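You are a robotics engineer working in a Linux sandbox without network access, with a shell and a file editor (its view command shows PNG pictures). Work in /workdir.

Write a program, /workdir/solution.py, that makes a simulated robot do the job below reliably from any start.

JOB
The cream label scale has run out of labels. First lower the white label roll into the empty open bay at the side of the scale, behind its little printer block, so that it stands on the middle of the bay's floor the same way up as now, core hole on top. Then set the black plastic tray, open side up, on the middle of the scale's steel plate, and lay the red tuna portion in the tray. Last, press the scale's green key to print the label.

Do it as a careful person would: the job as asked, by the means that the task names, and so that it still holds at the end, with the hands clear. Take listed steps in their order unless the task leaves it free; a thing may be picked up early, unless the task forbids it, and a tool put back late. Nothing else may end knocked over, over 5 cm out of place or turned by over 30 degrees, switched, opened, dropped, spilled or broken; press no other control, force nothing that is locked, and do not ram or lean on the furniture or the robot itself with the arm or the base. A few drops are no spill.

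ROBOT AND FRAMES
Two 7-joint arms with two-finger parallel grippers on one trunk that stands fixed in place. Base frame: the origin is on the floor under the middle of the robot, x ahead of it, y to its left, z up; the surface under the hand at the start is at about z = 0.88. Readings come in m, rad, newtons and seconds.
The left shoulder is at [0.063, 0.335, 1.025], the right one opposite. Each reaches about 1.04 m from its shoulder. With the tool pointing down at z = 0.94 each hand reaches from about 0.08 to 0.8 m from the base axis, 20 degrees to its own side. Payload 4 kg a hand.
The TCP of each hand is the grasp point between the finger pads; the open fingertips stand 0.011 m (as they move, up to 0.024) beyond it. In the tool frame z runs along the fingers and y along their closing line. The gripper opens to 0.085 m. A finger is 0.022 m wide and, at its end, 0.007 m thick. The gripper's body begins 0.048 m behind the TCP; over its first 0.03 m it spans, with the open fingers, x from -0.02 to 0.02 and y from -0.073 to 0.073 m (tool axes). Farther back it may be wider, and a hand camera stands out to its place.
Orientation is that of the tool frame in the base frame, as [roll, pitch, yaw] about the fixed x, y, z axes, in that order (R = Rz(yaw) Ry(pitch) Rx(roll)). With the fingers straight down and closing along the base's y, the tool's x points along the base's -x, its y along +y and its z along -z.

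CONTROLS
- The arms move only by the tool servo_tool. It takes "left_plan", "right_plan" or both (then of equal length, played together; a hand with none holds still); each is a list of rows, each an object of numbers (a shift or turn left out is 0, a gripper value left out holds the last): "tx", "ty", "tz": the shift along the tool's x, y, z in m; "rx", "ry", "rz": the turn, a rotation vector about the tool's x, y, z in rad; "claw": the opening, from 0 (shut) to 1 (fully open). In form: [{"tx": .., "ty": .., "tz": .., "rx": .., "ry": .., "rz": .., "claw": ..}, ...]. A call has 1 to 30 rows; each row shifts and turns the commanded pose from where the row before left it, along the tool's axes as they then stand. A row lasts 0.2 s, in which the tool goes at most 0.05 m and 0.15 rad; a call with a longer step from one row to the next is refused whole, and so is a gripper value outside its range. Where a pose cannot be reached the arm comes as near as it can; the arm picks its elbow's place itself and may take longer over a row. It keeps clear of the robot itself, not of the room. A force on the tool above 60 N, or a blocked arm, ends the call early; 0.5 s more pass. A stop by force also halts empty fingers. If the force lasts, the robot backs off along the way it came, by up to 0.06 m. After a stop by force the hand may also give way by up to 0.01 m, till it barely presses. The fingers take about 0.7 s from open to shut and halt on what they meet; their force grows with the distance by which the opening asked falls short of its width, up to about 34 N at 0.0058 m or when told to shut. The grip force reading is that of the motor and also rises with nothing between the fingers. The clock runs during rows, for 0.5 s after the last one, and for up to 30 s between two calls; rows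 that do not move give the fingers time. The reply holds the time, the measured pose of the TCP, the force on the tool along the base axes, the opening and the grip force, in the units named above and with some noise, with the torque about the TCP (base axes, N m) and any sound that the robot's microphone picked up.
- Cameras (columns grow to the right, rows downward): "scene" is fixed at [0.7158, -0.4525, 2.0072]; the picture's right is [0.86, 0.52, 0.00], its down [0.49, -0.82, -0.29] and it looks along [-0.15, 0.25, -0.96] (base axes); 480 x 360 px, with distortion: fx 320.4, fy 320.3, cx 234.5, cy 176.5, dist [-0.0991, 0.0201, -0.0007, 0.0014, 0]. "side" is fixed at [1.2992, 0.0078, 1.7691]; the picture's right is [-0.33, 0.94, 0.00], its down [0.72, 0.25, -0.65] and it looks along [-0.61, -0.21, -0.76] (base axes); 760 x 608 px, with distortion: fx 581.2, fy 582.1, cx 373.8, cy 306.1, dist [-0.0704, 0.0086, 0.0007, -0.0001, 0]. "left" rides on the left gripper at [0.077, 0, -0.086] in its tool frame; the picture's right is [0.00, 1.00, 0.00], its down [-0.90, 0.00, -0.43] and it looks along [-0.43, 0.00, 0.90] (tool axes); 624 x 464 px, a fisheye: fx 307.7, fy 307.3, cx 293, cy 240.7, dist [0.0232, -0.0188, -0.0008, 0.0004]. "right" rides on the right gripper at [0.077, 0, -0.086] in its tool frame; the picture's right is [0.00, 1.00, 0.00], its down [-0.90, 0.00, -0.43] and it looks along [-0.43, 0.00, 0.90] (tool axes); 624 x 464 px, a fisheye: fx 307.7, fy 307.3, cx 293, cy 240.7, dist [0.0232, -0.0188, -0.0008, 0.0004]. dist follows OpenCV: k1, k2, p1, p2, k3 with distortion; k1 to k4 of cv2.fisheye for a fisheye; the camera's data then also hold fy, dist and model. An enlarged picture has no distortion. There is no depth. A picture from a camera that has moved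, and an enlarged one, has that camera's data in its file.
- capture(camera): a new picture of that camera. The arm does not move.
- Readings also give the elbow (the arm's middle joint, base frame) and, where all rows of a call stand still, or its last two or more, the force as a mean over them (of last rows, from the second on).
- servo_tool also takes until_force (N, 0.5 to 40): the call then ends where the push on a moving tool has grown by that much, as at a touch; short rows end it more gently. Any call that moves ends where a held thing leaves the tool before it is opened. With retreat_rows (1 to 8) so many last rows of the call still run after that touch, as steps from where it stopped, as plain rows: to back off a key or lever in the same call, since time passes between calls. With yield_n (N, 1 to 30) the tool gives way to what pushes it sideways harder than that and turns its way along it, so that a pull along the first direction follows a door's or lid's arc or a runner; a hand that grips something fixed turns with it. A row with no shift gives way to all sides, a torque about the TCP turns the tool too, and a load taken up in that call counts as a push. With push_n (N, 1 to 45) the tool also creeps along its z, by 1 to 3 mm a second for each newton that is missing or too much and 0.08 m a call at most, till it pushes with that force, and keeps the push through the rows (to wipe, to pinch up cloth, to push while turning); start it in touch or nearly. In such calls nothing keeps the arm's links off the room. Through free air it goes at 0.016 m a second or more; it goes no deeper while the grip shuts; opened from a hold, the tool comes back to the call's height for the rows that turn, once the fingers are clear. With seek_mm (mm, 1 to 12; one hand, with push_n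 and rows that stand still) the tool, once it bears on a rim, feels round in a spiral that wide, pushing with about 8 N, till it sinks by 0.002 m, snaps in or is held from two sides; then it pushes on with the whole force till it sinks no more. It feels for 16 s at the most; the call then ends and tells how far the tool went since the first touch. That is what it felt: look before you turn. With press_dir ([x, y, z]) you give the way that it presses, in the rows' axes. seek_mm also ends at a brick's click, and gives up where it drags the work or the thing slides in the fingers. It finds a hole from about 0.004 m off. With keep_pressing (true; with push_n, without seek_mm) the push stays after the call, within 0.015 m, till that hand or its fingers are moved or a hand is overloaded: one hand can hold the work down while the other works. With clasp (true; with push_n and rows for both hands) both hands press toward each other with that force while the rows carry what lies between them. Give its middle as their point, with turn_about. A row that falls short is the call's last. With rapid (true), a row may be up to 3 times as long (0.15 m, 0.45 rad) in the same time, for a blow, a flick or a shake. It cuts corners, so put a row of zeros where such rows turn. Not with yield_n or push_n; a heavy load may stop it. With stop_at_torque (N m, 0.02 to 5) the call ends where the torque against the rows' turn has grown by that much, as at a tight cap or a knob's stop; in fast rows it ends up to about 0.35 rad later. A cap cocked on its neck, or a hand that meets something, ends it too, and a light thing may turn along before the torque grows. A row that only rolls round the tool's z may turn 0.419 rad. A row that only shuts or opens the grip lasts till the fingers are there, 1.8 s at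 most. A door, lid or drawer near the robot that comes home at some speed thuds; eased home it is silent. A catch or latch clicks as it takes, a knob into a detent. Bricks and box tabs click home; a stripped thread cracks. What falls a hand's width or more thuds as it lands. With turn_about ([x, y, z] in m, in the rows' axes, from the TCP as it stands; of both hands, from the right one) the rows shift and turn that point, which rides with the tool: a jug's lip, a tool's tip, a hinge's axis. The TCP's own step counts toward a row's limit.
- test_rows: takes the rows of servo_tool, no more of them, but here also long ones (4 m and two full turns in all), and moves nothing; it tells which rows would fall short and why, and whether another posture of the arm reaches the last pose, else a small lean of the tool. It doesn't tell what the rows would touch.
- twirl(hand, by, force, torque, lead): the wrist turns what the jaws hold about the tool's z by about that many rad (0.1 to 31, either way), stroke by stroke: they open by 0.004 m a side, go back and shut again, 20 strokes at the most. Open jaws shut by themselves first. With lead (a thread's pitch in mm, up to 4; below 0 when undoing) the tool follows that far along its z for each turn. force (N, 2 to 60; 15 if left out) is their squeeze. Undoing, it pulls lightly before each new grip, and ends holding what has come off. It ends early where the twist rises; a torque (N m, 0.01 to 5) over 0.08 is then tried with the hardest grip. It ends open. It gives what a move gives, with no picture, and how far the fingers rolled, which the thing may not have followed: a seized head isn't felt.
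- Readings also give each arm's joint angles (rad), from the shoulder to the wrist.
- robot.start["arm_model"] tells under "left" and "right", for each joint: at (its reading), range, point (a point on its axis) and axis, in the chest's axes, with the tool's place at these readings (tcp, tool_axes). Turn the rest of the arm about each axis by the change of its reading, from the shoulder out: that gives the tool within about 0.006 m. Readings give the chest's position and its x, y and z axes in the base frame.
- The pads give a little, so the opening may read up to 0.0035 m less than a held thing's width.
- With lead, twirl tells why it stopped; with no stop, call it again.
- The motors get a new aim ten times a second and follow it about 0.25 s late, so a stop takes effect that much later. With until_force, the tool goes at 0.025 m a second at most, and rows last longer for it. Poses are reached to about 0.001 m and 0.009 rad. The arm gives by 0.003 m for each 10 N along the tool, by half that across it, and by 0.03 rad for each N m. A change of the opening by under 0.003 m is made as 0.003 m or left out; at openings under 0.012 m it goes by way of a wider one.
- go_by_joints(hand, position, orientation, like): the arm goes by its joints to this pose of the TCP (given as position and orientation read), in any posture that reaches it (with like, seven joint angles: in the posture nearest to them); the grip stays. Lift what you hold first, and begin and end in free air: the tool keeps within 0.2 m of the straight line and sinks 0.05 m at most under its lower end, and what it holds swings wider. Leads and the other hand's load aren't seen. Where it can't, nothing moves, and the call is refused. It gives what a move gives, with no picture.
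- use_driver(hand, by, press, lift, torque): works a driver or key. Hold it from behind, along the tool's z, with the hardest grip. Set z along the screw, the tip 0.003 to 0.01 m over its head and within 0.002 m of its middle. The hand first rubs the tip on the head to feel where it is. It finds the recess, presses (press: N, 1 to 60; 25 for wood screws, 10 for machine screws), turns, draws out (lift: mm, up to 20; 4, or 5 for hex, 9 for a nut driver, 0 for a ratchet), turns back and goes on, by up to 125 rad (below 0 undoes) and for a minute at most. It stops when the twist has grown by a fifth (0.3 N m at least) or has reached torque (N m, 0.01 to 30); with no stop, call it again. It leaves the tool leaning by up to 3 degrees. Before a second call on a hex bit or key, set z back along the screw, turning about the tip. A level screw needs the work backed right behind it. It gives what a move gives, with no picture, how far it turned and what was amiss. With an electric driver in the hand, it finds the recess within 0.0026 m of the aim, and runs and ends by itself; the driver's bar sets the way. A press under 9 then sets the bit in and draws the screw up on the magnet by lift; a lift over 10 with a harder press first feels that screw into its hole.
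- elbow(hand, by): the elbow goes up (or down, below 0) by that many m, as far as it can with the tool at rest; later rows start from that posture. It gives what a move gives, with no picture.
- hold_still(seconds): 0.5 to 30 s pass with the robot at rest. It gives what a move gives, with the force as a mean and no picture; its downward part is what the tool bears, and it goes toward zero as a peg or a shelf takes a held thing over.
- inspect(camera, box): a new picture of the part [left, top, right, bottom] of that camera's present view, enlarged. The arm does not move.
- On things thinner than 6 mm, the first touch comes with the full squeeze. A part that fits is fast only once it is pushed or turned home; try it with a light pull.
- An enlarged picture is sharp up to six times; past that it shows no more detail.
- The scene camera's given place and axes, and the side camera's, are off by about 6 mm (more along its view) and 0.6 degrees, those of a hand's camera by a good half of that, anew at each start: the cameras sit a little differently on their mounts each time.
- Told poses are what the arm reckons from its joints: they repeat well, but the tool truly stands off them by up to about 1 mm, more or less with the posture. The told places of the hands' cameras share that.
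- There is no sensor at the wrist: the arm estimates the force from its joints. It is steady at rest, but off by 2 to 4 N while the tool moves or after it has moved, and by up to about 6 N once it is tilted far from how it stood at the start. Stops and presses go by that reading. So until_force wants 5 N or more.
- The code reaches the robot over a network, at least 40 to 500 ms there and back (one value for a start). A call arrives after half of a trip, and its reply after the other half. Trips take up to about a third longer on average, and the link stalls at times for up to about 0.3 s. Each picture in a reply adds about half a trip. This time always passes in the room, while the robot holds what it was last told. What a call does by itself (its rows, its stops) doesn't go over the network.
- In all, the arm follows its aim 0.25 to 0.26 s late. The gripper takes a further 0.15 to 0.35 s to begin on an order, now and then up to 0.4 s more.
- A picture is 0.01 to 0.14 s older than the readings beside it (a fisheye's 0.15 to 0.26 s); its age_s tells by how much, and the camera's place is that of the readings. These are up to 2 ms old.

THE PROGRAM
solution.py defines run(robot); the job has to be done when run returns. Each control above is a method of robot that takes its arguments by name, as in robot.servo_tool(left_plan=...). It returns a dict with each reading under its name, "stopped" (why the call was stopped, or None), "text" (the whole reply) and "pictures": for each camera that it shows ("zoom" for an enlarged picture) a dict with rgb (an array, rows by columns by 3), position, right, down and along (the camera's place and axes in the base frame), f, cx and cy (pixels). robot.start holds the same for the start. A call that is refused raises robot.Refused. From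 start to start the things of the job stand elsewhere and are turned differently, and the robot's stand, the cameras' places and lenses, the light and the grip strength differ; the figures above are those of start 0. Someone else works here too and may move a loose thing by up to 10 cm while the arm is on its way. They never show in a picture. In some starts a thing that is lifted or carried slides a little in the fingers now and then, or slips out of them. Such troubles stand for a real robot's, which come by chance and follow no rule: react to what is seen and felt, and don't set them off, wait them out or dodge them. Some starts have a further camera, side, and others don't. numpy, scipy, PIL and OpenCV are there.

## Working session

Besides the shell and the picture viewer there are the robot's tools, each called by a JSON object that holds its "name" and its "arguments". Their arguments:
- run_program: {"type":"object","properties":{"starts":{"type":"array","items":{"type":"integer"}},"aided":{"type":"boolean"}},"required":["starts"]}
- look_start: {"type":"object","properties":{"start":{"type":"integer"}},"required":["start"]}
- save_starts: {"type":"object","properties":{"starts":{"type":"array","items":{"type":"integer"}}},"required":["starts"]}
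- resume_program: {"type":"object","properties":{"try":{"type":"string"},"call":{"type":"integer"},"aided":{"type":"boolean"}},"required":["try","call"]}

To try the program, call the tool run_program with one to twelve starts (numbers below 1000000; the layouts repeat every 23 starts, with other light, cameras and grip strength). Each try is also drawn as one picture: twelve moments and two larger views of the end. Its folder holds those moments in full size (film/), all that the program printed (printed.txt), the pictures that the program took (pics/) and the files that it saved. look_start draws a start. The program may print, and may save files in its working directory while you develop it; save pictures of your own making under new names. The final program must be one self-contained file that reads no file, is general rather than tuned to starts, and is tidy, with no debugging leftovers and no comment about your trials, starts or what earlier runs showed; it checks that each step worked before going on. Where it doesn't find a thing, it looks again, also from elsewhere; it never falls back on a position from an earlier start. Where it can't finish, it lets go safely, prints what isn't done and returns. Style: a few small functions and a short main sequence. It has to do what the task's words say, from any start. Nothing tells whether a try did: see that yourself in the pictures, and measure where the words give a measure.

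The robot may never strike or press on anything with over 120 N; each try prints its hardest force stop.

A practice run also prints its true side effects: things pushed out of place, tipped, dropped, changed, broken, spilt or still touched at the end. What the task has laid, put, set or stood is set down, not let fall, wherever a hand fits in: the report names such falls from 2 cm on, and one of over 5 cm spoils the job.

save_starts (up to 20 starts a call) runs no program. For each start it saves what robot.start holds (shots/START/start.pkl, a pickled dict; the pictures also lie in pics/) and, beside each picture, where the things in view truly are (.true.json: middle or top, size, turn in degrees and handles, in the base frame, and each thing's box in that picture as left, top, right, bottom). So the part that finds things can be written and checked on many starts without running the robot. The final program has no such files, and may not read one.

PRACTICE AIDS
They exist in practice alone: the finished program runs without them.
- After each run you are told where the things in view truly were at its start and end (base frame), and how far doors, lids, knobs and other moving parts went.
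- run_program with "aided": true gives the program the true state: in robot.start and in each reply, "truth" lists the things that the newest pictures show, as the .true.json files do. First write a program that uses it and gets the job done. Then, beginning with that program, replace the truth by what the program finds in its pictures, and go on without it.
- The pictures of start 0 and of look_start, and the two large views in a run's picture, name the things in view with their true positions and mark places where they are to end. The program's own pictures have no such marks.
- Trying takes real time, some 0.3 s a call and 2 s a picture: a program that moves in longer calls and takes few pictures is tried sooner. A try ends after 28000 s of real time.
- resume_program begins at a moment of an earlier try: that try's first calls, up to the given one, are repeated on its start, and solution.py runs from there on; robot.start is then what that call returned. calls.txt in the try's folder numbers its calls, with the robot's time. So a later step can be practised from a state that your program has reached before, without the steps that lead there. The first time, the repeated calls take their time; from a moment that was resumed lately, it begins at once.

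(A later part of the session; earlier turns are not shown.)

```bash
cd /workdir; cat parts/e_move.py parts/g_job.py parts/x_aided.py parts/y_log.py; cat dev.py truth.py
```

```text
# ---------------------------------------------------------------- moving

def rows_through(poses, step):
    """Servo rows that lead from the first pose through the others in steps no longer than step."""
    rows = []
    for a, b in zip(poses, poses[1:]):
        change = np.linalg.inv(a) @ b
        turn = Rotation.from_matrix(change[:3, :3]).as_rotvec()
        count = int(np.ceil(max(length(change[:3, 3]) / step, length(turn) / 0.09, 1e-6)))
        for k in range(count):
            shift = Rotation.from_rotvec(-turn * k / count).apply(change[:3, 3] / count)
            rows.append(dict(zip(("tx", "ty", "tz", "rx", "ry", "rz"), map(float, [*shift, *turn / count]))))
    return rows


class Hands:
    """The robot's controls, its latest readings, and where the things were last seen."""

    def __init__(self, robot):
        self.robot, self.state, self.places = robot, dict(robot.start), {}
        self.arms = [Arm(robot.start, name) for name in ("left", "right")]
        self.rng = np.random.default_rng(0)

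    def call(self, control, **arguments):
        try:
            reply = getattr(self.robot, control)(**arguments)
        except self.robot.Refused as refusal:
            raise Retry(f"{control} was refused: {refusal}") from None
        self.state.update(reply)
        return reply

    def read(self, arm, name):
        return np.array(self.state[f"{arm.name}_{name}"])

    def joints(self, arm):
        return self.read(arm, "joint angles")

    def tool(self, arm):
        axes = Rotation.from_euler("xyz", self.read(arm, "orientation")).as_matrix()
        return arm.base @ rigid(axes, self.read(arm, "position"))

    def other(self, arm):
        return self.arms[arm is self.arms[0]]

    def room(self, arm, handled=None, other_joints=None):
        other = self.other(arm)
        places = {thing: place for thing, place in self.places.items() if thing is not handled}
        return Room(places, other, self.joints(other) if other_joints is None else other_joints)

    def grip(self, arm, gap):
        self.call("servo_tool", **{arm.name + "_plan": [{"claw": float(np.clip(gap / 0.085, 0, 1))}, {}, {}]})
        return self.read(arm, "finger_gap"), self.read(arm, "grip_force")

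    def servo(self, arm, poses, step=0.03, **options):
        """Move through these poses; tells why the move ended early, else None."""
        rows = rows_through([self.tool(arm), *poses], step)
        for k in range(0, len(rows), 29):
            stopped = self.call("servo_tool", **{arm.name + "_plan": rows[k:k + 29] + [{}]}, **options)["stopped"]
            if stopped:
                return stopped
        return "out of reach" if apart(self.tool(arm), poses[-1]) > 0.008 else None

    def move(self, arm, *poses):
        stopped = self.servo(arm, poses)
        if stopped:
            raise Retry(stopped)

    def feel(self, arm, goal, force, near=0.004):
        """Creep toward goal till the hand is near it or meets something; tells how far it is left."""
        for _ in range(4):
            before = self.tool(arm)
            stopped = self.servo(arm, [goal], 0.005, until_force=force)
            if stopped and "left the tool" in stopped:
                raise Retry(stopped)
            if not stopped or apart(self.tool(arm), goal) < near or apart(self.tool(arm), before) < 0.003:
                break
        return apart(self.tool(arm), goal)

    def swing(self, arm, goal):
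        """Go by the joints in pieces so short that the arm keeps to the way that was checked."""
        start = self.joints(arm)
        count = int(np.ceil((abs(goal - start) / [0.7, 0.5, 0.7, 0.6, 1.0, 0.7, 1.5]).max()))
        for joints in np.linspace(start, goal, count + 1)[1:]:
            tool = np.linalg.inv(arm.base) @ arm.chain(joints)[0]
            stopped = self.call("go_by_joints", hand=arm.name, position=tool[:3, 3].tolist(), like=joints.tolist(),
                                orientation=Rotation.from_matrix(tool[:3, :3]).as_euler("xyz").tolist())["stopped"]
            if stopped:
                raise Retry(stopped)

    def travel(self, arm, goal):
        """Take the empty arm to a posture."""
        start = self.joints(arm)
        if abs(goal - start).max() < 0.15 and apart(*arm.chain(np.array([start, goal]))[0]) < 0.01:
            return
        room = self.room(arm)
        for _ in range(4):
            via = room.transit(arm, start, goal, 0.085, self.rng)
            if via is not None:
                self.swing(arm, via)
                return self.swing(arm, goal)
        raise Retry("no clear way for the arm")

    def park(self, *arms):
        for arm in arms:
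            if self.read(arm, "finger_gap") < 0.08:
                self.grip(arm, 0.085)
            self.travel(arm, np.r_[arm.rest[:6], np.clip(self.joints(arm)[6], -2.2, 2.2)])


# ---------------------------------------------------------------- the job

def goals_of(thing, places):
    """The poses in which a thing may end, the best one first."""
    if thing is ROLL:
        return pose(0.2375, 0.014, BAY, np.radians(range(0, 360, 15)))
    yaws = np.radians([0, 180, 15, 195, -15, 165])
    return pose(0, 0, PLATE, yaws) if thing is TRAY else places[TRAY] @ pose(0, 0, TRAY_FLOOR, yaws)


def in_place(thing, places):
    return apart(places[thing], goals_of(thing, places)[0]) < thing.slack


def close_on(hands, arm, thing):
    """Shut the fingers on a thing, on the soft tuna only as hard as it takes to hold it."""
    if thing is not TUNA:
        gap, force = hands.grip(arm, 0.0)
        return (0.074 < gap < 0.083 if thing is ROLL else 0.001 < gap < 0.012) and force > 10
    for asked in (0.0625, 0.0593, 0.0561):
        gap, force = hands.grip(arm, asked)
        if force > 5:
            return gap < 0.072
    return False


def take(hands, eyes, leg, thing):
    """Aim the hand by its own camera and grip the thing; tells the path on which to carry it."""
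    arm = leg.arm
    hands.park(hands.other(arm))
    hands.travel(arm, leg.joints)
    for back in (HOVER, 0.06):
        hands.places[thing] = eyes.close_up(arm, thing)
        room = hands.room(arm, thing)
        path, gaps = room.leg_path(thing, leg, hands.places[thing])
        if room.trace(arm, hands.joints(arm)[None], path[None], gaps)[0] < 0.08:
            raise Retry(f"the {thing.name} lies elsewhere than planned for")
        hands.move(arm, path[1] @ pose(z=-back), path[1] @ pose(z=-0.06))
        if thing is not ROLL:
            break
    if gaps[0] < 0.085:
        hands.grip(arm, gaps[0])
    if hands.feel(arm, path[1], 7) > 0.007:
        raise Retry(f"the fingers met something above the {thing.name}")
    if not close_on(hands, arm, thing):
        raise Retry(f"the {thing.name} is not in the grip")
    return path[2:-1]


def put(hands, arm, thing, path):
    """Carry the held thing along its path, lower it till it is borne, and let go."""
    for k in range(0, len(path) - 1, 6):
        hands.move(arm, *path[k:min(k + 6, len(path) - 1)])
    hands.feel(arm, pose(z=-0.003) @ path[-1], 6, near=0.007)


def let_go(hands, arm, gap):
    hands.grip(arm, gap)
    hands.servo(arm, [hands.tool(arm) @ pose(z=-0.04)], 0.005, until_force=12)
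    hands.servo(arm, [hands.tool(arm) @ pose(z=0.04 - HOVER)])
    hands.grip(arm, 0.085)


def place(hands, eyes, thing):
    """Bring a thing to its place, and again if it slips, is moved or ends off its place."""
    for _ in range(12):
        try:
            eyes.survey()
            rooms = {arm: hands.room(arm, thing, hands.other(arm).rest) for arm in hands.arms}
            leg = plan_leg(rooms, thing, hands.places[thing], goals_of(thing, hands.places))
            if leg is None:
                raise Retry(f"no way to handle the {thing.name} where it lies")
            gap = gap_for(thing, hands.places[thing])
            try:
                path = take(hands, eyes, leg, thing)
                gap = gap_for(thing, leg.end)
                put(hands, leg.arm, thing, path)
            finally:
                let_go(hands, leg.arm, gap)
            hands.places[thing] = leg.end
            hands.places[thing] = eyes.close_up(leg.arm, thing)
            if in_place(thing, hands.places):
                return
        except Retry as reason:
            print(f"{thing.name}: {reason}")
    raise Stuck(f"the {thing.name} could not be brought to its place")


def press_key(hands):
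    """Press the green key with the tips of the shut fingers till it clicks."""
    yaws, tilts = (a.ravel() for a in np.meshgrid(np.radians(range(0, 360, 20)), np.radians([0, 15, 30, 42])))
    tools = pose(*GREEN_KEY, KEY_TOP + 0.008) @ pointing(yaws, tilts) @ pose(0.011 * (tilts > 0), 0, -fingertip(0))
    options = []
    for arm in hands.arms:
        joints, ease = hands.room(arm, None, hands.other(arm).rest).visit(arm, tools, 0.0)
        worths = ease - 0.3 * tilts[:, None] - 0.1 * abs(SWIVELS)
        k, swivel = np.unravel_index(worths.argmax(), worths.shape)
        options.append((worths.max(), arm, joints[k, swivel], tools[k]))
    _, arm, joints, above = max(options, key=lambda option: option[0])
    hands.park(hands.other(arm))
    hands.travel(arm, joints)
    hands.grip(arm, 0.0)
    hands.feel(arm, above, 8)
    for force in (10, 16, 24):
        hands.servo(arm, [pose(z=-0.017) @ above], 0.003, until_force=force)
        clicked = "click" in hands.state["text"]
        hands.servo(arm, [above])
        if clicked:
            break
    hands.servo(arm, [above @ pose(z=-HOVER)])
    if not clicked:
        raise Stuck("the green key did not click")


def run(robot):
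    hands = Hands(robot)
    eyes = Eyes(hands)
    eyes.find_scale()
    for thing in THINGS:
        place(hands, eyes, thing)
    press_key(hands)
    hands.park(*hands.arms)
NAMES={ROLL:'label roll',TRAY:'food tray',TUNA:'tuna portion'}
class Eyes:
    def __init__(s,hands): s.hands=hands
    def truth(s): return {t['name']:t for t in s.hands.state['truth']}
    def find_scale(s):
        t=s.truth()['label scale plate']; B=np.linalg.inv(pose(*t['top'][:2],0,np.radians(t['yaw'])))
        for a in s.hands.arms: a.base=B
        s.take()
    def take(s):
        for th,n in NAMES.items():
            t=s.truth().get(n)
            if t:
                P=s.hands.arms[0].base@pose(*t['centre'][:2],t['centre'][2]-th.height/2,np.radians(t['yaw']))
                old=s.hands.places.get(th)
                if old is not None:
                    d=wrap(yaw_of(P)-yaw_of(old))
                    if th is ROLL: P=P@spin(2,-d)
                    elif abs(d)>np.pi/2: P=P@spin(2,np.pi)
                s.hands.places[th]=P
                if t['tilt']>3: print('TILTED',n,t)
    def survey(s):
        s.hands.park(*s.hands.arms); s.hands.call('capture',camera='scene'); s.take()
    def close_up(s,arm,thing):
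        s.hands.call('capture',camera=arm.name); s.take(); return s.hands.places[thing]
# development logging
import builtins, time as _time
_LOG=open('log.txt','w')
def log(*a): builtins.print(*a,file=_LOG,flush=True)
def print(*a): builtins.print(*a); log('##',*a)
np.set_printoptions(precision=3,suppress=True,linewidth=220)
_call=Hands.call
def _logged(self,control,**k):
    n=self.__dict__['ncall']=self.__dict__.get('ncall',0)+1
    h=k.get('hand') or ('left' if 'left_plan' in k else 'right' if 'right_plan' in k else None)
    arm=h and self.arms[h=='right']; pred=None
    if control=='servo_tool':
        T=self.tool(arm); pred=self.joints(arm)
        for r in k[h+'_plan']:
            T=T@rigid(Rotation.from_rotvec([r.get(x,0) for x in('rx','ry','rz')]).as_matrix(),[r.get(x,0) for x in('tx','ty','tz')]); pred=arm.follow(pred,T,2)
    elif control=='go_by_joints': pred=np.array(k['like'])
    try: r=_call(self,control,**k)
    except Retry as e: log(n,control,'REFUSED',e); raise
    if arm:
        q=self.joints(arm); clear=Room({},self.other(arm),self.joints(self.other(arm)))
        c,rad,_=arm.balls(q,0.085); d=box_distance(c,FURNITURE+[DISPLAY])-rad
        extra=[l for l in r['text'].split('\n') if not l.startswith(('left_','right_','chest','time','stopped','stops so')) and 'joints allow' not in l and l.strip()]
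        log(n,f"t={r['time']:.0f}",control[:5],h[0],len(k.get(h+'_plan',[])),k.get('until_force',''),self.tool(arm)[:3,3],'F',self.read(arm,'contact_force'),'gap',self.read(arm,'finger_gap'),self.read(arm,'grip_force'),'q',q.round(2),f'dq={abs(q-pred).max():.2f} arm_clear={d[rad>0.03].min():.3f}',(r['stopped'] or '')[:75],[e[:150] for e in extra] or '')
    else: log(n,control,k)
    return r
Hands.call=_logged
_plan=plan_leg
def plan_leg(rooms,thing,start,ends):
    t0=_time.time(); l=_plan(rooms,thing,start,ends)
    if l:
        P=start@l.pick
        log(f"PLAN {thing.name} from {start[:3,3]} {np.degrees(yaw_of(start)):.0f}: {l.arm.name} w={l.worth:.2f} tilt={np.degrees(np.arccos(-P[2,2])):.0f} az={np.degrees(yaw_of(P)):.0f} end={l.end[:3,3]} {np.degrees(yaw_of(l.end)):.0f} via={l.route} q={l.joints.round(1)} {_time.time()-t0:.1f}s")
    return l
"""development helpers"""
import numpy as np, cv2, json, pickle, glob
from scipy.spatial.transform import Rotation as Rot
from truth import truth, start
def Rc(c): return np.array([c['right'],c['down'],c['along']],float)
def project(c,P):
    X=(np.asarray(P,float)-np.array(c['position']))@Rc(c).T
    k=c.get('dist'); fy=c.get('fy',c['f'])
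    if c.get('model')=='fisheye':
        r=np.hypot(X[...,0],X[...,1])+1e-12; t=np.arctan2(r,X[...,2]); t2=t*t
        s=t*(1+t2*(k[0]+t2*(k[1]+t2*(k[2]+t2*k[3]))))/r
        x,y=X[...,0]*s,X[...,1]*s
    else:
        x,y=X[...,0]/X[...,2],X[...,1]/X[...,2]
        if k is not None:
            r2=x*x+y*y; s=1+r2*(k[0]+r2*(k[1]+r2*k[4]))
            x,y=x*s+2*k[2]*x*y+k[3]*(r2+2*x*x),y*s+k[2]*(r2+2*y*y)+2*k[3]*x*y
    return np.stack([c['cx']+c['f']*x,c['cy']+fy*y],-1)
def ray(c,uv):
    uv=np.asarray(uv,float).reshape(-1,1,2)
    K=np.array([[c['f'],0,c['cx']],[0,c.get('fy',c['f']),c['cy']],[0,0,1]])
    k=c.get('dist')
    if c.get('model')=='fisheye': n=cv2.fisheye.undistortPoints(uv,K,np.array(k,float))
    else: n=cv2.undistortPoints(uv,K,None if k is None else np.array(k,float))
    n=n.reshape(-1,2); d=np.c_[n,np.ones(len(n))]@Rc(c)
    return d/np.linalg.norm(d,axis=1,keepdims=True)
def onplane(c,uv,z):
    d=ray(c,uv); p=np.array(c['position']); return p+d*((z-p[2])/d[:,2])[:,None]
def triang(obs):
    A=np.zeros((3,3));b=np.zeros(3);L=[]
    for c,uv in obs:
        d=ray(c,uv)[0];M=np.eye(3)-np.outer(d,d);A+=M;b+=M@np.array(c['position']);L.append((M,np.array(c['position'])))
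    P=np.linalg.solve(A,b); return P,[round(float(np.linalg.norm(M@(P-p))),4) for M,p in L]
def scale_frame(s):
    T=truth(s); t=T['label scale plate']; a=np.radians(t['yaw'])
    return np.array([*t['top'][:2],0]),Rot.from_euler('z',a).as_matrix()
def to_frame(c,o,R):
    c=dict(c); c['position']=R.T@(np.array(c['position'])-o)
    for k in('right','down','along'): c[k]=R.T@np.array(c[k])
    return c
def loadpic(path):
    c=json.load(open(path[:-4]+'.json')); c['rgb']=cv2.imread(path)[:,:,::-1].copy(); return c
def ortho(c,x0,x1,y0,y1,z,res):
    xs=np.arange(x0,x1,res);ys=np.arange(y1,y0,-res)
    X,Y=np.meshgrid(xs,ys); uv=project(c,np.stack([X,Y,np.full_like(X,z)],-1)).astype(np.float32)
    return cv2.remap(c['rgb'],uv[...,0],uv[...,1],cv2.INTER_CUBIC)
def save(name,rgb): cv2.imwrite(f'/workdir/view/{name}.png',np.ascontiguousarray(rgb[:,:,::-1]))
def tile(ims,cols):
    h=max(i.shape[0] for i in ims);w=max(i.shape[1] for i in ims)
    ims=[np.pad(i,((0,h-i.shape[0]),(0,w-i.shape[1]),(0,0))) for i in ims]
    while len(ims)%cols: ims.append(np.zeros_like(ims[0]))
    return np.vstack([np.hstack(ims[i:i+cols]) for i in range(0,len(ims),cols)])
def grid(im,x0,x1,y0,y1,res,step=0.05):
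    im=im.copy()
    for x in np.arange(np.ceil(x0/step)*step,x1,step):
        u=int(round((x-x0)/res)); im[::4,min(u,im.shape[1]-1)]=(255,255,0); cv2.putText(im,f'{x:.2f}',(u+2,12),0,0.4,(255,255,0),1)
    for y in np.arange(np.ceil(y0/step)*step,y1,step):
        v=int(round((y1-y)/res)); im[min(v,im.shape[0]-1),::4]=(255,255,0); cv2.putText(im,f'{y:.2f}',(2,v-2),0,0.4,(255,255,0),1)
    return im
def wire(im,c,box,col=(255,0,255),k=1):
    x0,x1,y0,y1,z0,z1=box
    V=np.array([[x,y,z] for x in(x0,x1) for y in(y0,y1) for z in(z0,z1)])
    for i in range(8):
        for b in(1,2,4):
            if not i&b:
                L=np.linspace(V[i],V[i|b],60); L=L[(L-c['position'])@np.array(c['along'])>0.03]
                if len(L)>1:
                    uv=project(c,L); uv=uv[(abs(uv)<3000).all(1)]
                    cv2.polylines(im,[np.round(((uv+0.5)*k-0.5)*16).astype(np.int32)],False,col,1,cv2.LINE_AA,4)
import json,glob,pickle
def truth(s):
    out={}
    for f in sorted(glob.glob(f'/workdir/shots/{s}/pics/*.true.json')):
        for t in json.load(open(f))['things']:
            out.setdefault(t['name'],t)
    return out
def start(s): return pickle.load(open(f'/workdir/shots/{s}/start.pkl','rb'))
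```

```bash
cd /workdir; ls runs runs/008_start9; grep -n "PLAN\|##" runs/008_start9/log.txt | cut -c1-220; grep -n "PLAN tuna" runs/008_start9/log.txt | head -1
```

```text
runs:
003_start0
004_start3
005_start3
006_start26
006_start3
007_start26
007_start3
007_start49
007_start72
008_start1
008_start9

runs/008_start9:
calls.txt
film
film.png
log.txt
pics
printed.txt
solution.py
6:PLAN label roll from [0.463 0.151 0.88 ] 127: left w=0.83 tilt=32 az=52 end=[0.237 0.014 0.892] -165 via=[] q=[-0.   0.4  0.   1.7 -0.4  1.5  2.4] 0.8s
30:PLAN tray from [ 0.384 -0.246  0.88 ] 155: left w=0.88 tilt=29 az=159 end=[0.    0.    0.985] 180 via=[] q=[-1.   0.5  0.   1.4 -0.5  1.3  1.6] 0.7s
42:## tray: the tray is not in the grip
46:PLAN tray from [ 0.392 -0.33   0.88 ] 155: left w=0.88 tilt=29 az=159 end=[0.    0.    0.985] 180 via=[(0.19, -0.12)] q=[-1.1  0.7  0.   1.1 -0.5  1.5  1.6] 0.4s
67:PLAN tuna from [ 0.191 -0.483  0.88 ] -108: left w=0.75 tilt=36 az=-108 end=[-0.001 -0.001  0.987] -180 via=[(0.44, -0.37), (0.19, -0.12)] q=[-0.9  0.9 -1.1  1.2  1.5  1.3 -1.5] 0.4s
82:## tuna: the tuna is not in the grip
86:PLAN tuna from [ 0.189 -0.485  0.88 ] -109: left w=0.75 tilt=36 az=-109 end=[-0.001 -0.001  0.987] -180 via=[(0.44, -0.37), (0.19, -0.12)] q=[-0.9  0.9 -1.1  1.2  1.5  1.3 -1.5] 0.4s
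101:## tuna: the tuna is not in the grip
106:PLAN tuna from [ 0.189 -0.485  0.88 ] -110: left w=0.75 tilt=36 az=-110 end=[-0.001 -0.001  0.987] -180 via=[(0.44, -0.37), (0.19, -0.12)] q=[-1.   0.9 -1.1  1.3  1.5  1.3 -1.5] 0.4s
121:## tuna: the tuna is not in the grip
126:PLAN tuna from [ 0.188 -0.485  0.88 ] -110: left w=0.75 tilt=36 az=-110 end=[-0.001 -0.001  0.987] -180 via=[(0.44, -0.37), (0.19, -0.12)] q=[-0.9  0.9 -1.1  1.2  1.5  1.3 -1.4] 0.6s
141:## tuna: the tuna is not in the grip
146:PLAN tuna from [ 0.188 -0.485  0.88 ] -110: left w=0.75 tilt=36 az=-110 end=[-0.001 -0.001  0.987] -180 via=[(0.44, -0.37), (0.19, -0.12)] q=[-0.9  0.9 -1.1  1.2  1.5  1.3 -1.4] 0.3s
161:## tuna: the tuna is not in the grip
166:PLAN tuna from [ 0.188 -0.485  0.88 ] -110: left w=0.75 tilt=36 az=-110 end=[-0.001 -0.001  0.987] -180 via=[(0.44, -0.37), (0.19, -0.12)] q=[-0.9  0.9 -1.1  1.2  1.5  1.3 -1.4] 0.3s
181:## tuna: the tuna is not in the grip
186:PLAN tuna from [ 0.188 -0.485  0.88 ] -110: left w=0.75 tilt=36 az=-110 end=[-0.001 -0.001  0.987] -180 via=[(0.44, -0.37), (0.19, -0.12)] q=[-0.9  0.9 -1.1  1.2  1.5  1.3 -1.4] 0.5s
201:## tuna: the tuna is not in the grip
206:PLAN tuna from [ 0.188 -0.485  0.88 ] -110: left w=0.75 tilt=36 az=-110 end=[-0.001 -0.001  0.987] -180 via=[(0.44, -0.37), (0.19, -0.12)] q=[-0.9  0.9 -1.1  1.2  1.5  1.3 -1.4] 0.7s
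221:## tuna: the tuna is not in the grip
225:PLAN tuna from [ 0.188 -0.485  0.88 ] -110: left w=0.75 tilt=36 az=-110 end=[-0.001 -0.001  0.987] -180 via=[(0.44, -0.37), (0.19, -0.12)] q=[-0.9  0.9 -1.1  1.2  1.5  1.3 -1.4] 0.5s
240:## tuna: the tuna is not in the grip
245:PLAN tuna from [ 0.188 -0.485  0.88 ] -110: left w=0.75 tilt=36 az=-110 end=[-0.001 -0.001  0.987] -180 via=[(0.44, -0.37), (0.19, -0.12)] q=[-0.9  0.9 -1.1  1.2  1.5  1.3 -1.4] 0.4s
260:## tuna: the tuna is not in the grip
265:PLAN tuna from [ 0.187 -0.485  0.88 ] -110: left w=0.75 tilt=36 az=-110 end=[-0.001 -0.001  0.987] -180 via=[(0.44, -0.37), (0.19, -0.12)] q=[-0.9  0.9 -1.1  1.2  1.5  1.3 -1.4] 0.4s
280:## tuna: the tuna is not in the grip
285:PLAN tuna from [ 0.187 -0.484  0.88 ] -110: left w=0.75 tilt=36 az=-110 end=[-0.001 -0.001  0.987] -180 via=[(0.44, -0.37), (0.19, -0.12)] q=[-0.9  0.9 -1.1  1.2  1.5  1.3 -1.5] 0.5s
300:## tuna: the tuna is not in the grip
67:PLAN tuna from [ 0.191 -0.483  0.88 ] -108: left w=0.75 tilt=36 az=-108 end=[-0.001 -0.001  0.987] -180 via=[(0.44, -0.37), (0.19, -0.12)] q=[-0.9  0.9 -1.1  1.2  1.5  1.3 -1.5] 0.4s
```

```bash
cd /workdir; sed -n 30,46p runs/008_start9/log.txt | cut -c1-200; echo ...; sed -n 67,101p runs/008_start9/log.txt | cut -c1-260; cat runs/008_start9/calls.txt | sed -n 60,85p | cut -c1-160; tail -20 runs/008_start9/printed.txt | cut -c1-400; ls runs/008_start9/pics | head -50
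```

```text
PLAN tray from [ 0.384 -0.246  0.88 ] 155: left w=0.88 tilt=29 az=159 end=[0.    0.    0.985] 180 via=[] q=[-1.   0.5  0.   1.4 -0.5  1.3  1.6] 0.7s
29 t=66 go_by l 0  [ 0.477 -0.289  1.113] F [-1.7 -0.4 -1. ] gap 0.0853 0.1 q [-0.92  0.2   0.06  1.44 -0.27  1.51  1.68] dq=0.05 arm_clear=0.260  
30 t=68 go_by l 0  [ 0.393 -0.338  1.007] F [-1.9 -0.4  0.8] gap 0.0853 0.0 q [-1.02  0.51  0.    1.43 -0.52  1.32  1.59] dq=0.00 arm_clear=0.178  
31 capture {'camera': 'left'}
32 t=70 servo l 4  [ 0.378 -0.326  0.972] F [-2.   0.3  0.6] gap 0.0853 0.0 q [-0.99  0.54 -0.01  1.51 -0.54  1.2   1.6 ] dq=0.01 arm_clear=0.143  
33 t=72 servo l 3  [ 0.378 -0.326  0.972] F [-2.   0.2  0.6] gap 0.0341 0.0 q [-0.99  0.54 -0.01  1.51 -0.54  1.2   1.6 ] dq=0.00 arm_clear=0.143  
34 t=75 servo l 13 7 [ 0.355 -0.307  0.919] F [-0.7  0.1 -0.5] gap 0.0341 0.2 q [-0.94  0.6  -0.03  1.59 -0.57  1.05  1.63] dq=0.00 arm_clear=0.092  
35 t=77 servo l 3  [ 0.355 -0.307  0.919] F [-0.7  0.1 -0.6] gap 0.0 34.5 q [-0.94  0.6  -0.03  1.59 -0.57  1.05  1.63] dq=0.00 arm_clear=0.092  
36 t=78 servo l 3  [ 0.355 -0.307  0.919] F [-0.7  0.1 -0.6] gap 0.0341 0.1 q [-0.94  0.6  -0.03  1.59 -0.57  1.05  1.63] dq=0.00 arm_clear=0.092  
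37 t=81 servo l 9 12 [ 0.37  -0.32   0.955] F [-0.4 -0.2 -1.1] gap 0.0341 0.2 q [-0.97  0.56 -0.02  1.54 -0.55  1.15  1.61] dq=0.00 arm_clear=0.126  
38 t=83 servo l 4  [ 0.393 -0.338  1.007] F [-0.3  0.5 -0.6] gap 0.0341 0.1 q [-1.02  0.51 -0.    1.44 -0.52  1.31  1.58] dq=0.00 arm_clear=0.179  
39 t=85 servo l 3  [ 0.393 -0.338  1.007] F [-0.4  0.5 -0.6] gap 0.0853 0.1 q [-1.02  0.51 -0.    1.44 -0.52  1.31  1.58] dq=0.00 arm_clear=0.178  
## tray: the tray is not in the grip
40 t=87 go_by l 0  [ 0.477 -0.289  1.114] F [-0.5 -0.4  0.4] gap 0.0853 0.2 q [-0.96  0.21  0.    1.44 -0.26  1.51  1.59] dq=0.01 arm_clear=0.261  
41 t=89 go_by l 0  [ 0.587 -0.238  1.204] F [-0.5 -1.7 -0.1] gap 0.0853 0.0 q [-0.91 -0.1  -0.01  1.45 -0.    1.7   1.59] dq=0.01 arm_clear=0.236  
42 capture {'camera': 'scene'}
PLAN tray from [ 0.392 -0.33   0.88 ] 155: left w=0.88 tilt=29 az=159 end=[0.    0.    0.985] 180 via=[(0.19, -0.12)] q=[-1.1  0.7  0.   1.1 -0.5  1.5  1.6] 0.4s
...
PLAN tuna from [ 0.191 -0.483  0.88 ] -108: left w=0.75 tilt=36 az=-108 end=[-0.001 -0.001  0.987] -180 via=[(0.44, -0.37), (0.19, -0.12)] q=[-0.9  0.9 -1.1  1.2  1.5  1.3 -1.5] 0.4s
63 t=131 go_by l 0  [ 0.546 -0.322  1.149] F [-0.3  0.5  0.3] gap 0.0853 0.1 q [-0.91  0.17 -0.28  1.41  0.38  1.61 -0.2 ] dq=0.01 arm_clear=0.259  
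64 t=133 go_by l 0  [ 0.462 -0.393  1.096] F [ 0.2 -0.3 -1.4] gap 0.0853 0.0 q [-0.88  0.42 -0.5   1.37  0.74  1.51 -0.6 ] dq=0.06 arm_clear=0.257  
65 t=135 go_by l 0  [ 0.335 -0.424  1.036] F [ 0.1 -0.7 -1.2] gap 0.0853 0.1 q [-0.87  0.66 -0.73  1.3   1.05  1.39 -1.02] dq=0.08 arm_clear=0.198  
66 t=138 go_by l 0  [ 0.211 -0.423  0.986] F [-0.9 -0.7  0.3] gap 0.0853 0.1 q [-0.91  0.91 -1.03  1.24  1.4   1.28 -1.48] dq=0.08 arm_clear=0.119  
67 capture {'camera': 'left'}
68 t=140 servo l 4  [ 0.203 -0.446  0.953] F [-1.2 -1.2 -0.8] gap 0.0853 0.1 q [-0.91  0.96 -1.    1.22  1.42  1.22 -1.46] dq=0.01 arm_clear=0.106  
69 t=143 servo l 13 7 [ 0.192 -0.478  0.905] F [-2.1 -0.7 -0.6] gap 0.0853 0.0 q [-0.91  1.06 -0.96  1.15  1.48  1.16 -1.45] dq=0.01 arm_clear=0.071  
70 t=145 servo l 3  [ 0.193 -0.478  0.906] F [-2.5 -0.6  0. ] gap 0.0632 3.4 q [-0.91  1.06 -0.96  1.15  1.48  1.16 -1.45] dq=0.00 arm_clear=0.071  
71 t=147 servo l 3  [ 0.193 -0.478  0.905] F [-1.3 -0.2 -1. ] gap 0.0619 0.4 q [-0.91  1.06 -0.95  1.16  1.48  1.16 -1.47] dq=0.01 arm_clear=0.070 stopped in row 3 (left hand): the held thing left the tool; the commanded p 
72 t=148 servo l 3  [ 0.192 -0.479  0.905] F [-1.6 -0.3 -0.5] gap 0.0564 0.0 q [-0.91  1.06 -0.95  1.16  1.48  1.15 -1.46] dq=0.00 arm_clear=0.070 stopped in row 3 (left hand): the held thing left the tool; the commanded p 
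73 t=150 servo l 3  [ 0.192 -0.479  0.905] F [-1.7 -0.4 -0.5] gap 0.0853 0.1 q [-0.91  1.06 -0.95  1.16  1.48  1.15 -1.46] dq=0.00 arm_clear=0.070  
74 t=153 servo l 10 12 [ 0.2   -0.456  0.937] F [-2.1 -0.1  0.9] gap 0.0853 0.0 q [-0.91  0.99 -0.96  1.2   1.44  1.19 -1.48] dq=0.01 arm_clear=0.102  
75 t=155 servo l 4  [ 0.211 -0.423  0.985] F [-2.2 -0.6 -0.7] gap 0.0853 0.0 q [-0.9   0.9  -1.01  1.25  1.38  1.26 -1.48] dq=0.01 arm_clear=0.119  
76 t=156 servo l 3  [ 0.211 -0.423  0.985] F [-2.3 -0.7 -0.7] gap 0.0853 0.0 q [-0.9   0.9  -1.01  1.25  1.38  1.26 -1.48] dq=0.00 arm_clear=0.119  
## tuna: the tuna is not in the grip
77 t=160 go_by l 0  [ 0.451 -0.39   1.103] F [-0.2 -1.2 -1.5] gap 0.0853 0.1 q [-0.87  0.39 -0.44  1.35  0.66  1.47 -1.46] dq=0.06 arm_clear=0.259  
78 t=162 go_by l 0  [ 0.587 -0.238  1.204] F [-2.5 -0.8 -2.3] gap 0.0853 0.1 q [-0.96 -0.1  -0.05  1.45 -0.    1.7  -1.48] dq=0.06 arm_clear=0.233  
79 capture {'camera': 'scene'}
PLAN tuna from [ 0.189 -0.485  0.88 ] -109: left w=0.75 tilt=36 az=-109 end=[-0.001 -0.001  0.987] -180 via=[(0.44, -0.37), (0.19, -0.12)] q=[-0.9  0.9 -1.1  1.2  1.5  1.3 -1.5] 0.4s
80 t=165 go_by l 0  [ 0.54  -0.322  1.153] F [-1.   1.1 -0.9] gap 0.0853 0.2 q [-0.9   0.15 -0.25  1.4   0.35  1.59 -1.46] dq=0.07 arm_clear=0.257  
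81 t=167 go_by l 0  [ 0.451 -0.391  1.1  ] F [ 0.3 -0.5  1.1] gap 0.0853 0.0 q [-0.9   0.41 -0.51  1.34  0.7   1.49 -1.45] dq=0.07 arm_clear=0.258  
82 t=169 go_by l 0  [ 0.332 -0.424  1.039] F [-0.4  0.1 -0.1] gap 0.0853 0.0 q [-0.89  0.65 -0.74  1.3   1.03  1.36 -1.44] dq=0.08 arm_clear=0.202  
83 t=171 go_by l 0  [ 0.209 -0.426  0.986] F [-0.3 -0.8 -0.8] gap 0.0853 0.0 q [-0.92  0.91 -1.03  1.24  1.4   1.26 -1.45] dq=0.08 arm_clear=0.121  
84 capture {'camera': 'left'}
85 t=173 servo l 4  [ 0.202 -0.447  0.954] F [-1.2 -1.4  0.5] gap 0.0853 0.0 q [-0.92  0.96 -0.99  1.22  1.43  1.21 -1.46] dq=0.01 arm_clear=0.107  
86 t=177 servo l 14 7 [ 0.19  -0.48   0.904] F [-0.6 -1.9  0.5] gap 0.0853 0.0 q [-0.92  1.07 -0.96  1.15  1.48  1.14 -1.43] dq=0.01 arm_clear=0.069  
87 t=179 servo l 3  [ 0.191 -0.48   0.904] F [-0.6 -1.6  0.3] gap 0.0624 0.0 q [-0.92  1.06 -0.96  1.15  1.48  1.14 -1.43] dq=0.00 arm_clear=0.069  
88 t=180 servo l 3  [ 0.191 -0.48   0.904] F [-0.6 -1.6  0.3] gap 0.0593 0.1 q [-0.92  1.06 -0.96  1.15  1.48  1.14 -1.43] dq=0.00 arm_clear=0.069  
89 t=181 servo l 3  [ 0.191 -0.48   0.904] F [-1.3 -1.3  0.5] gap 0.0564 0.7 q [-0.92  1.06 -0.96  1.15  1.48  1.14 -1.43] dq=0.00 arm_clear=0.069  
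90 t=183 servo l 3  [ 0.191 -0.48   0.904] F [-0.8 -1.4  0.5] gap 0.0853 0.0 q [-0.92  1.06 -0.96  1.15  1.48  1.14 -1.43] dq=0.00 arm_clear=0.069  
91 t=186 servo l 10 12 [ 0.198 -0.459  0.936] F [-1.  -1.2  0.3] gap 0.0853 0.0 q [-0.92  1.   -1.    1.2   1.45  1.19 -1.44] dq=0.01 arm_clear=0.101  
92 t=188 servo l 4  [ 0.21  -0.426  0.985] F [-1.6 -0.3  0.6] gap 0.0853 0.1 q [-0.92  0.9  -1.02  1.24  1.38  1.25 -1.45] dq=0.02 arm_clear=0.122  
93 t=189 servo l 3  [ 0.21  -0.426  0.985] F [-1.6 -0.3  0.6] gap 0.0853 0.1 q [-0.92  0.9  -1.02  1.24  1.38  1.25 -1.45] dq=0.00 arm_clear=0.121  
## tuna: the tuna is not in the grip
60 125.8 s go_by_joints
61 128.0 s go_by_joints
62 128.2 s capture
63 131.2 s go_by_joints
64 133.3 s go_by_joints
65 135.4 s go_by_joints
66 137.7 s go_by_joints
67 137.9 s capture
68 139.6 s servo_tool
69 143.0 s servo_tool
70 144.7 s servo_tool
71 146.8 s servo_tool
72 148.5 s servo_tool
73 150.4 s servo_tool
74 153.2 s servo_tool
75 154.7 s servo_tool
76 156.1 s servo_tool
77 159.5 s go_by_joints
78 162.4 s go_by_joints
79 162.6 s capture
80 165.4 s go_by_joints
81 167.3 s go_by_joints
82 169.4 s go_by_joints
83 171.4 s go_by_joints
84 171.6 s capture
85 173.3 s servo_tool
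tuna: the tuna is not in the grip
tuna: the tuna is not in the grip
tuna: the tuna is not in the grip
tuna: the tuna is not in the grip
tuna: the tuna is not in the grip
tuna: the tuna is not in the grip
tuna: the tuna is not in the grip
tuna: the tuna is not in the grip
tuna: the tuna is not in the grip
Traceback (most recent call last):
  File "solution.py", line 678, in run
    place(hands, eyes, thing)
    ~~~~~^^^^^^^^^^^^^^^^^^^^
  File "solution.py", line 644, in place
    raise Stuck(f"the {thing.name} could not be brought to its place")
<run_path>.Stuck: the tuna could not be brought to its place
000_left.json
000_left.png
000_right.json
000_right.png
000_scene.json
000_scene.png
000_side.json
000_side.png
006_scene.json
006_scene.png
013_left.json
013_left.png
016_left.json
016_left.png
033_left.json
033_left.png
037_scene.json
037_scene.png
040_left.json
040_left.png
055_scene.json
055_scene.png
058_left.json
058_left.png
077_left.json
077_left.png
080_scene.json
080_scene.png
086_left.json
086_left.png
101_scene.json
101_scene.png
107_left.json
107_left.png
122_scene.json
122_scene.png
127_left.json
127_left.png
142_scene.json
142_scene.png
147_left.json
147_left.png
162_scene.json
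162_scene.png
167_left.json
167_left.png
182_scene.json
182_scene.png
187_left.json
187_left.png
```

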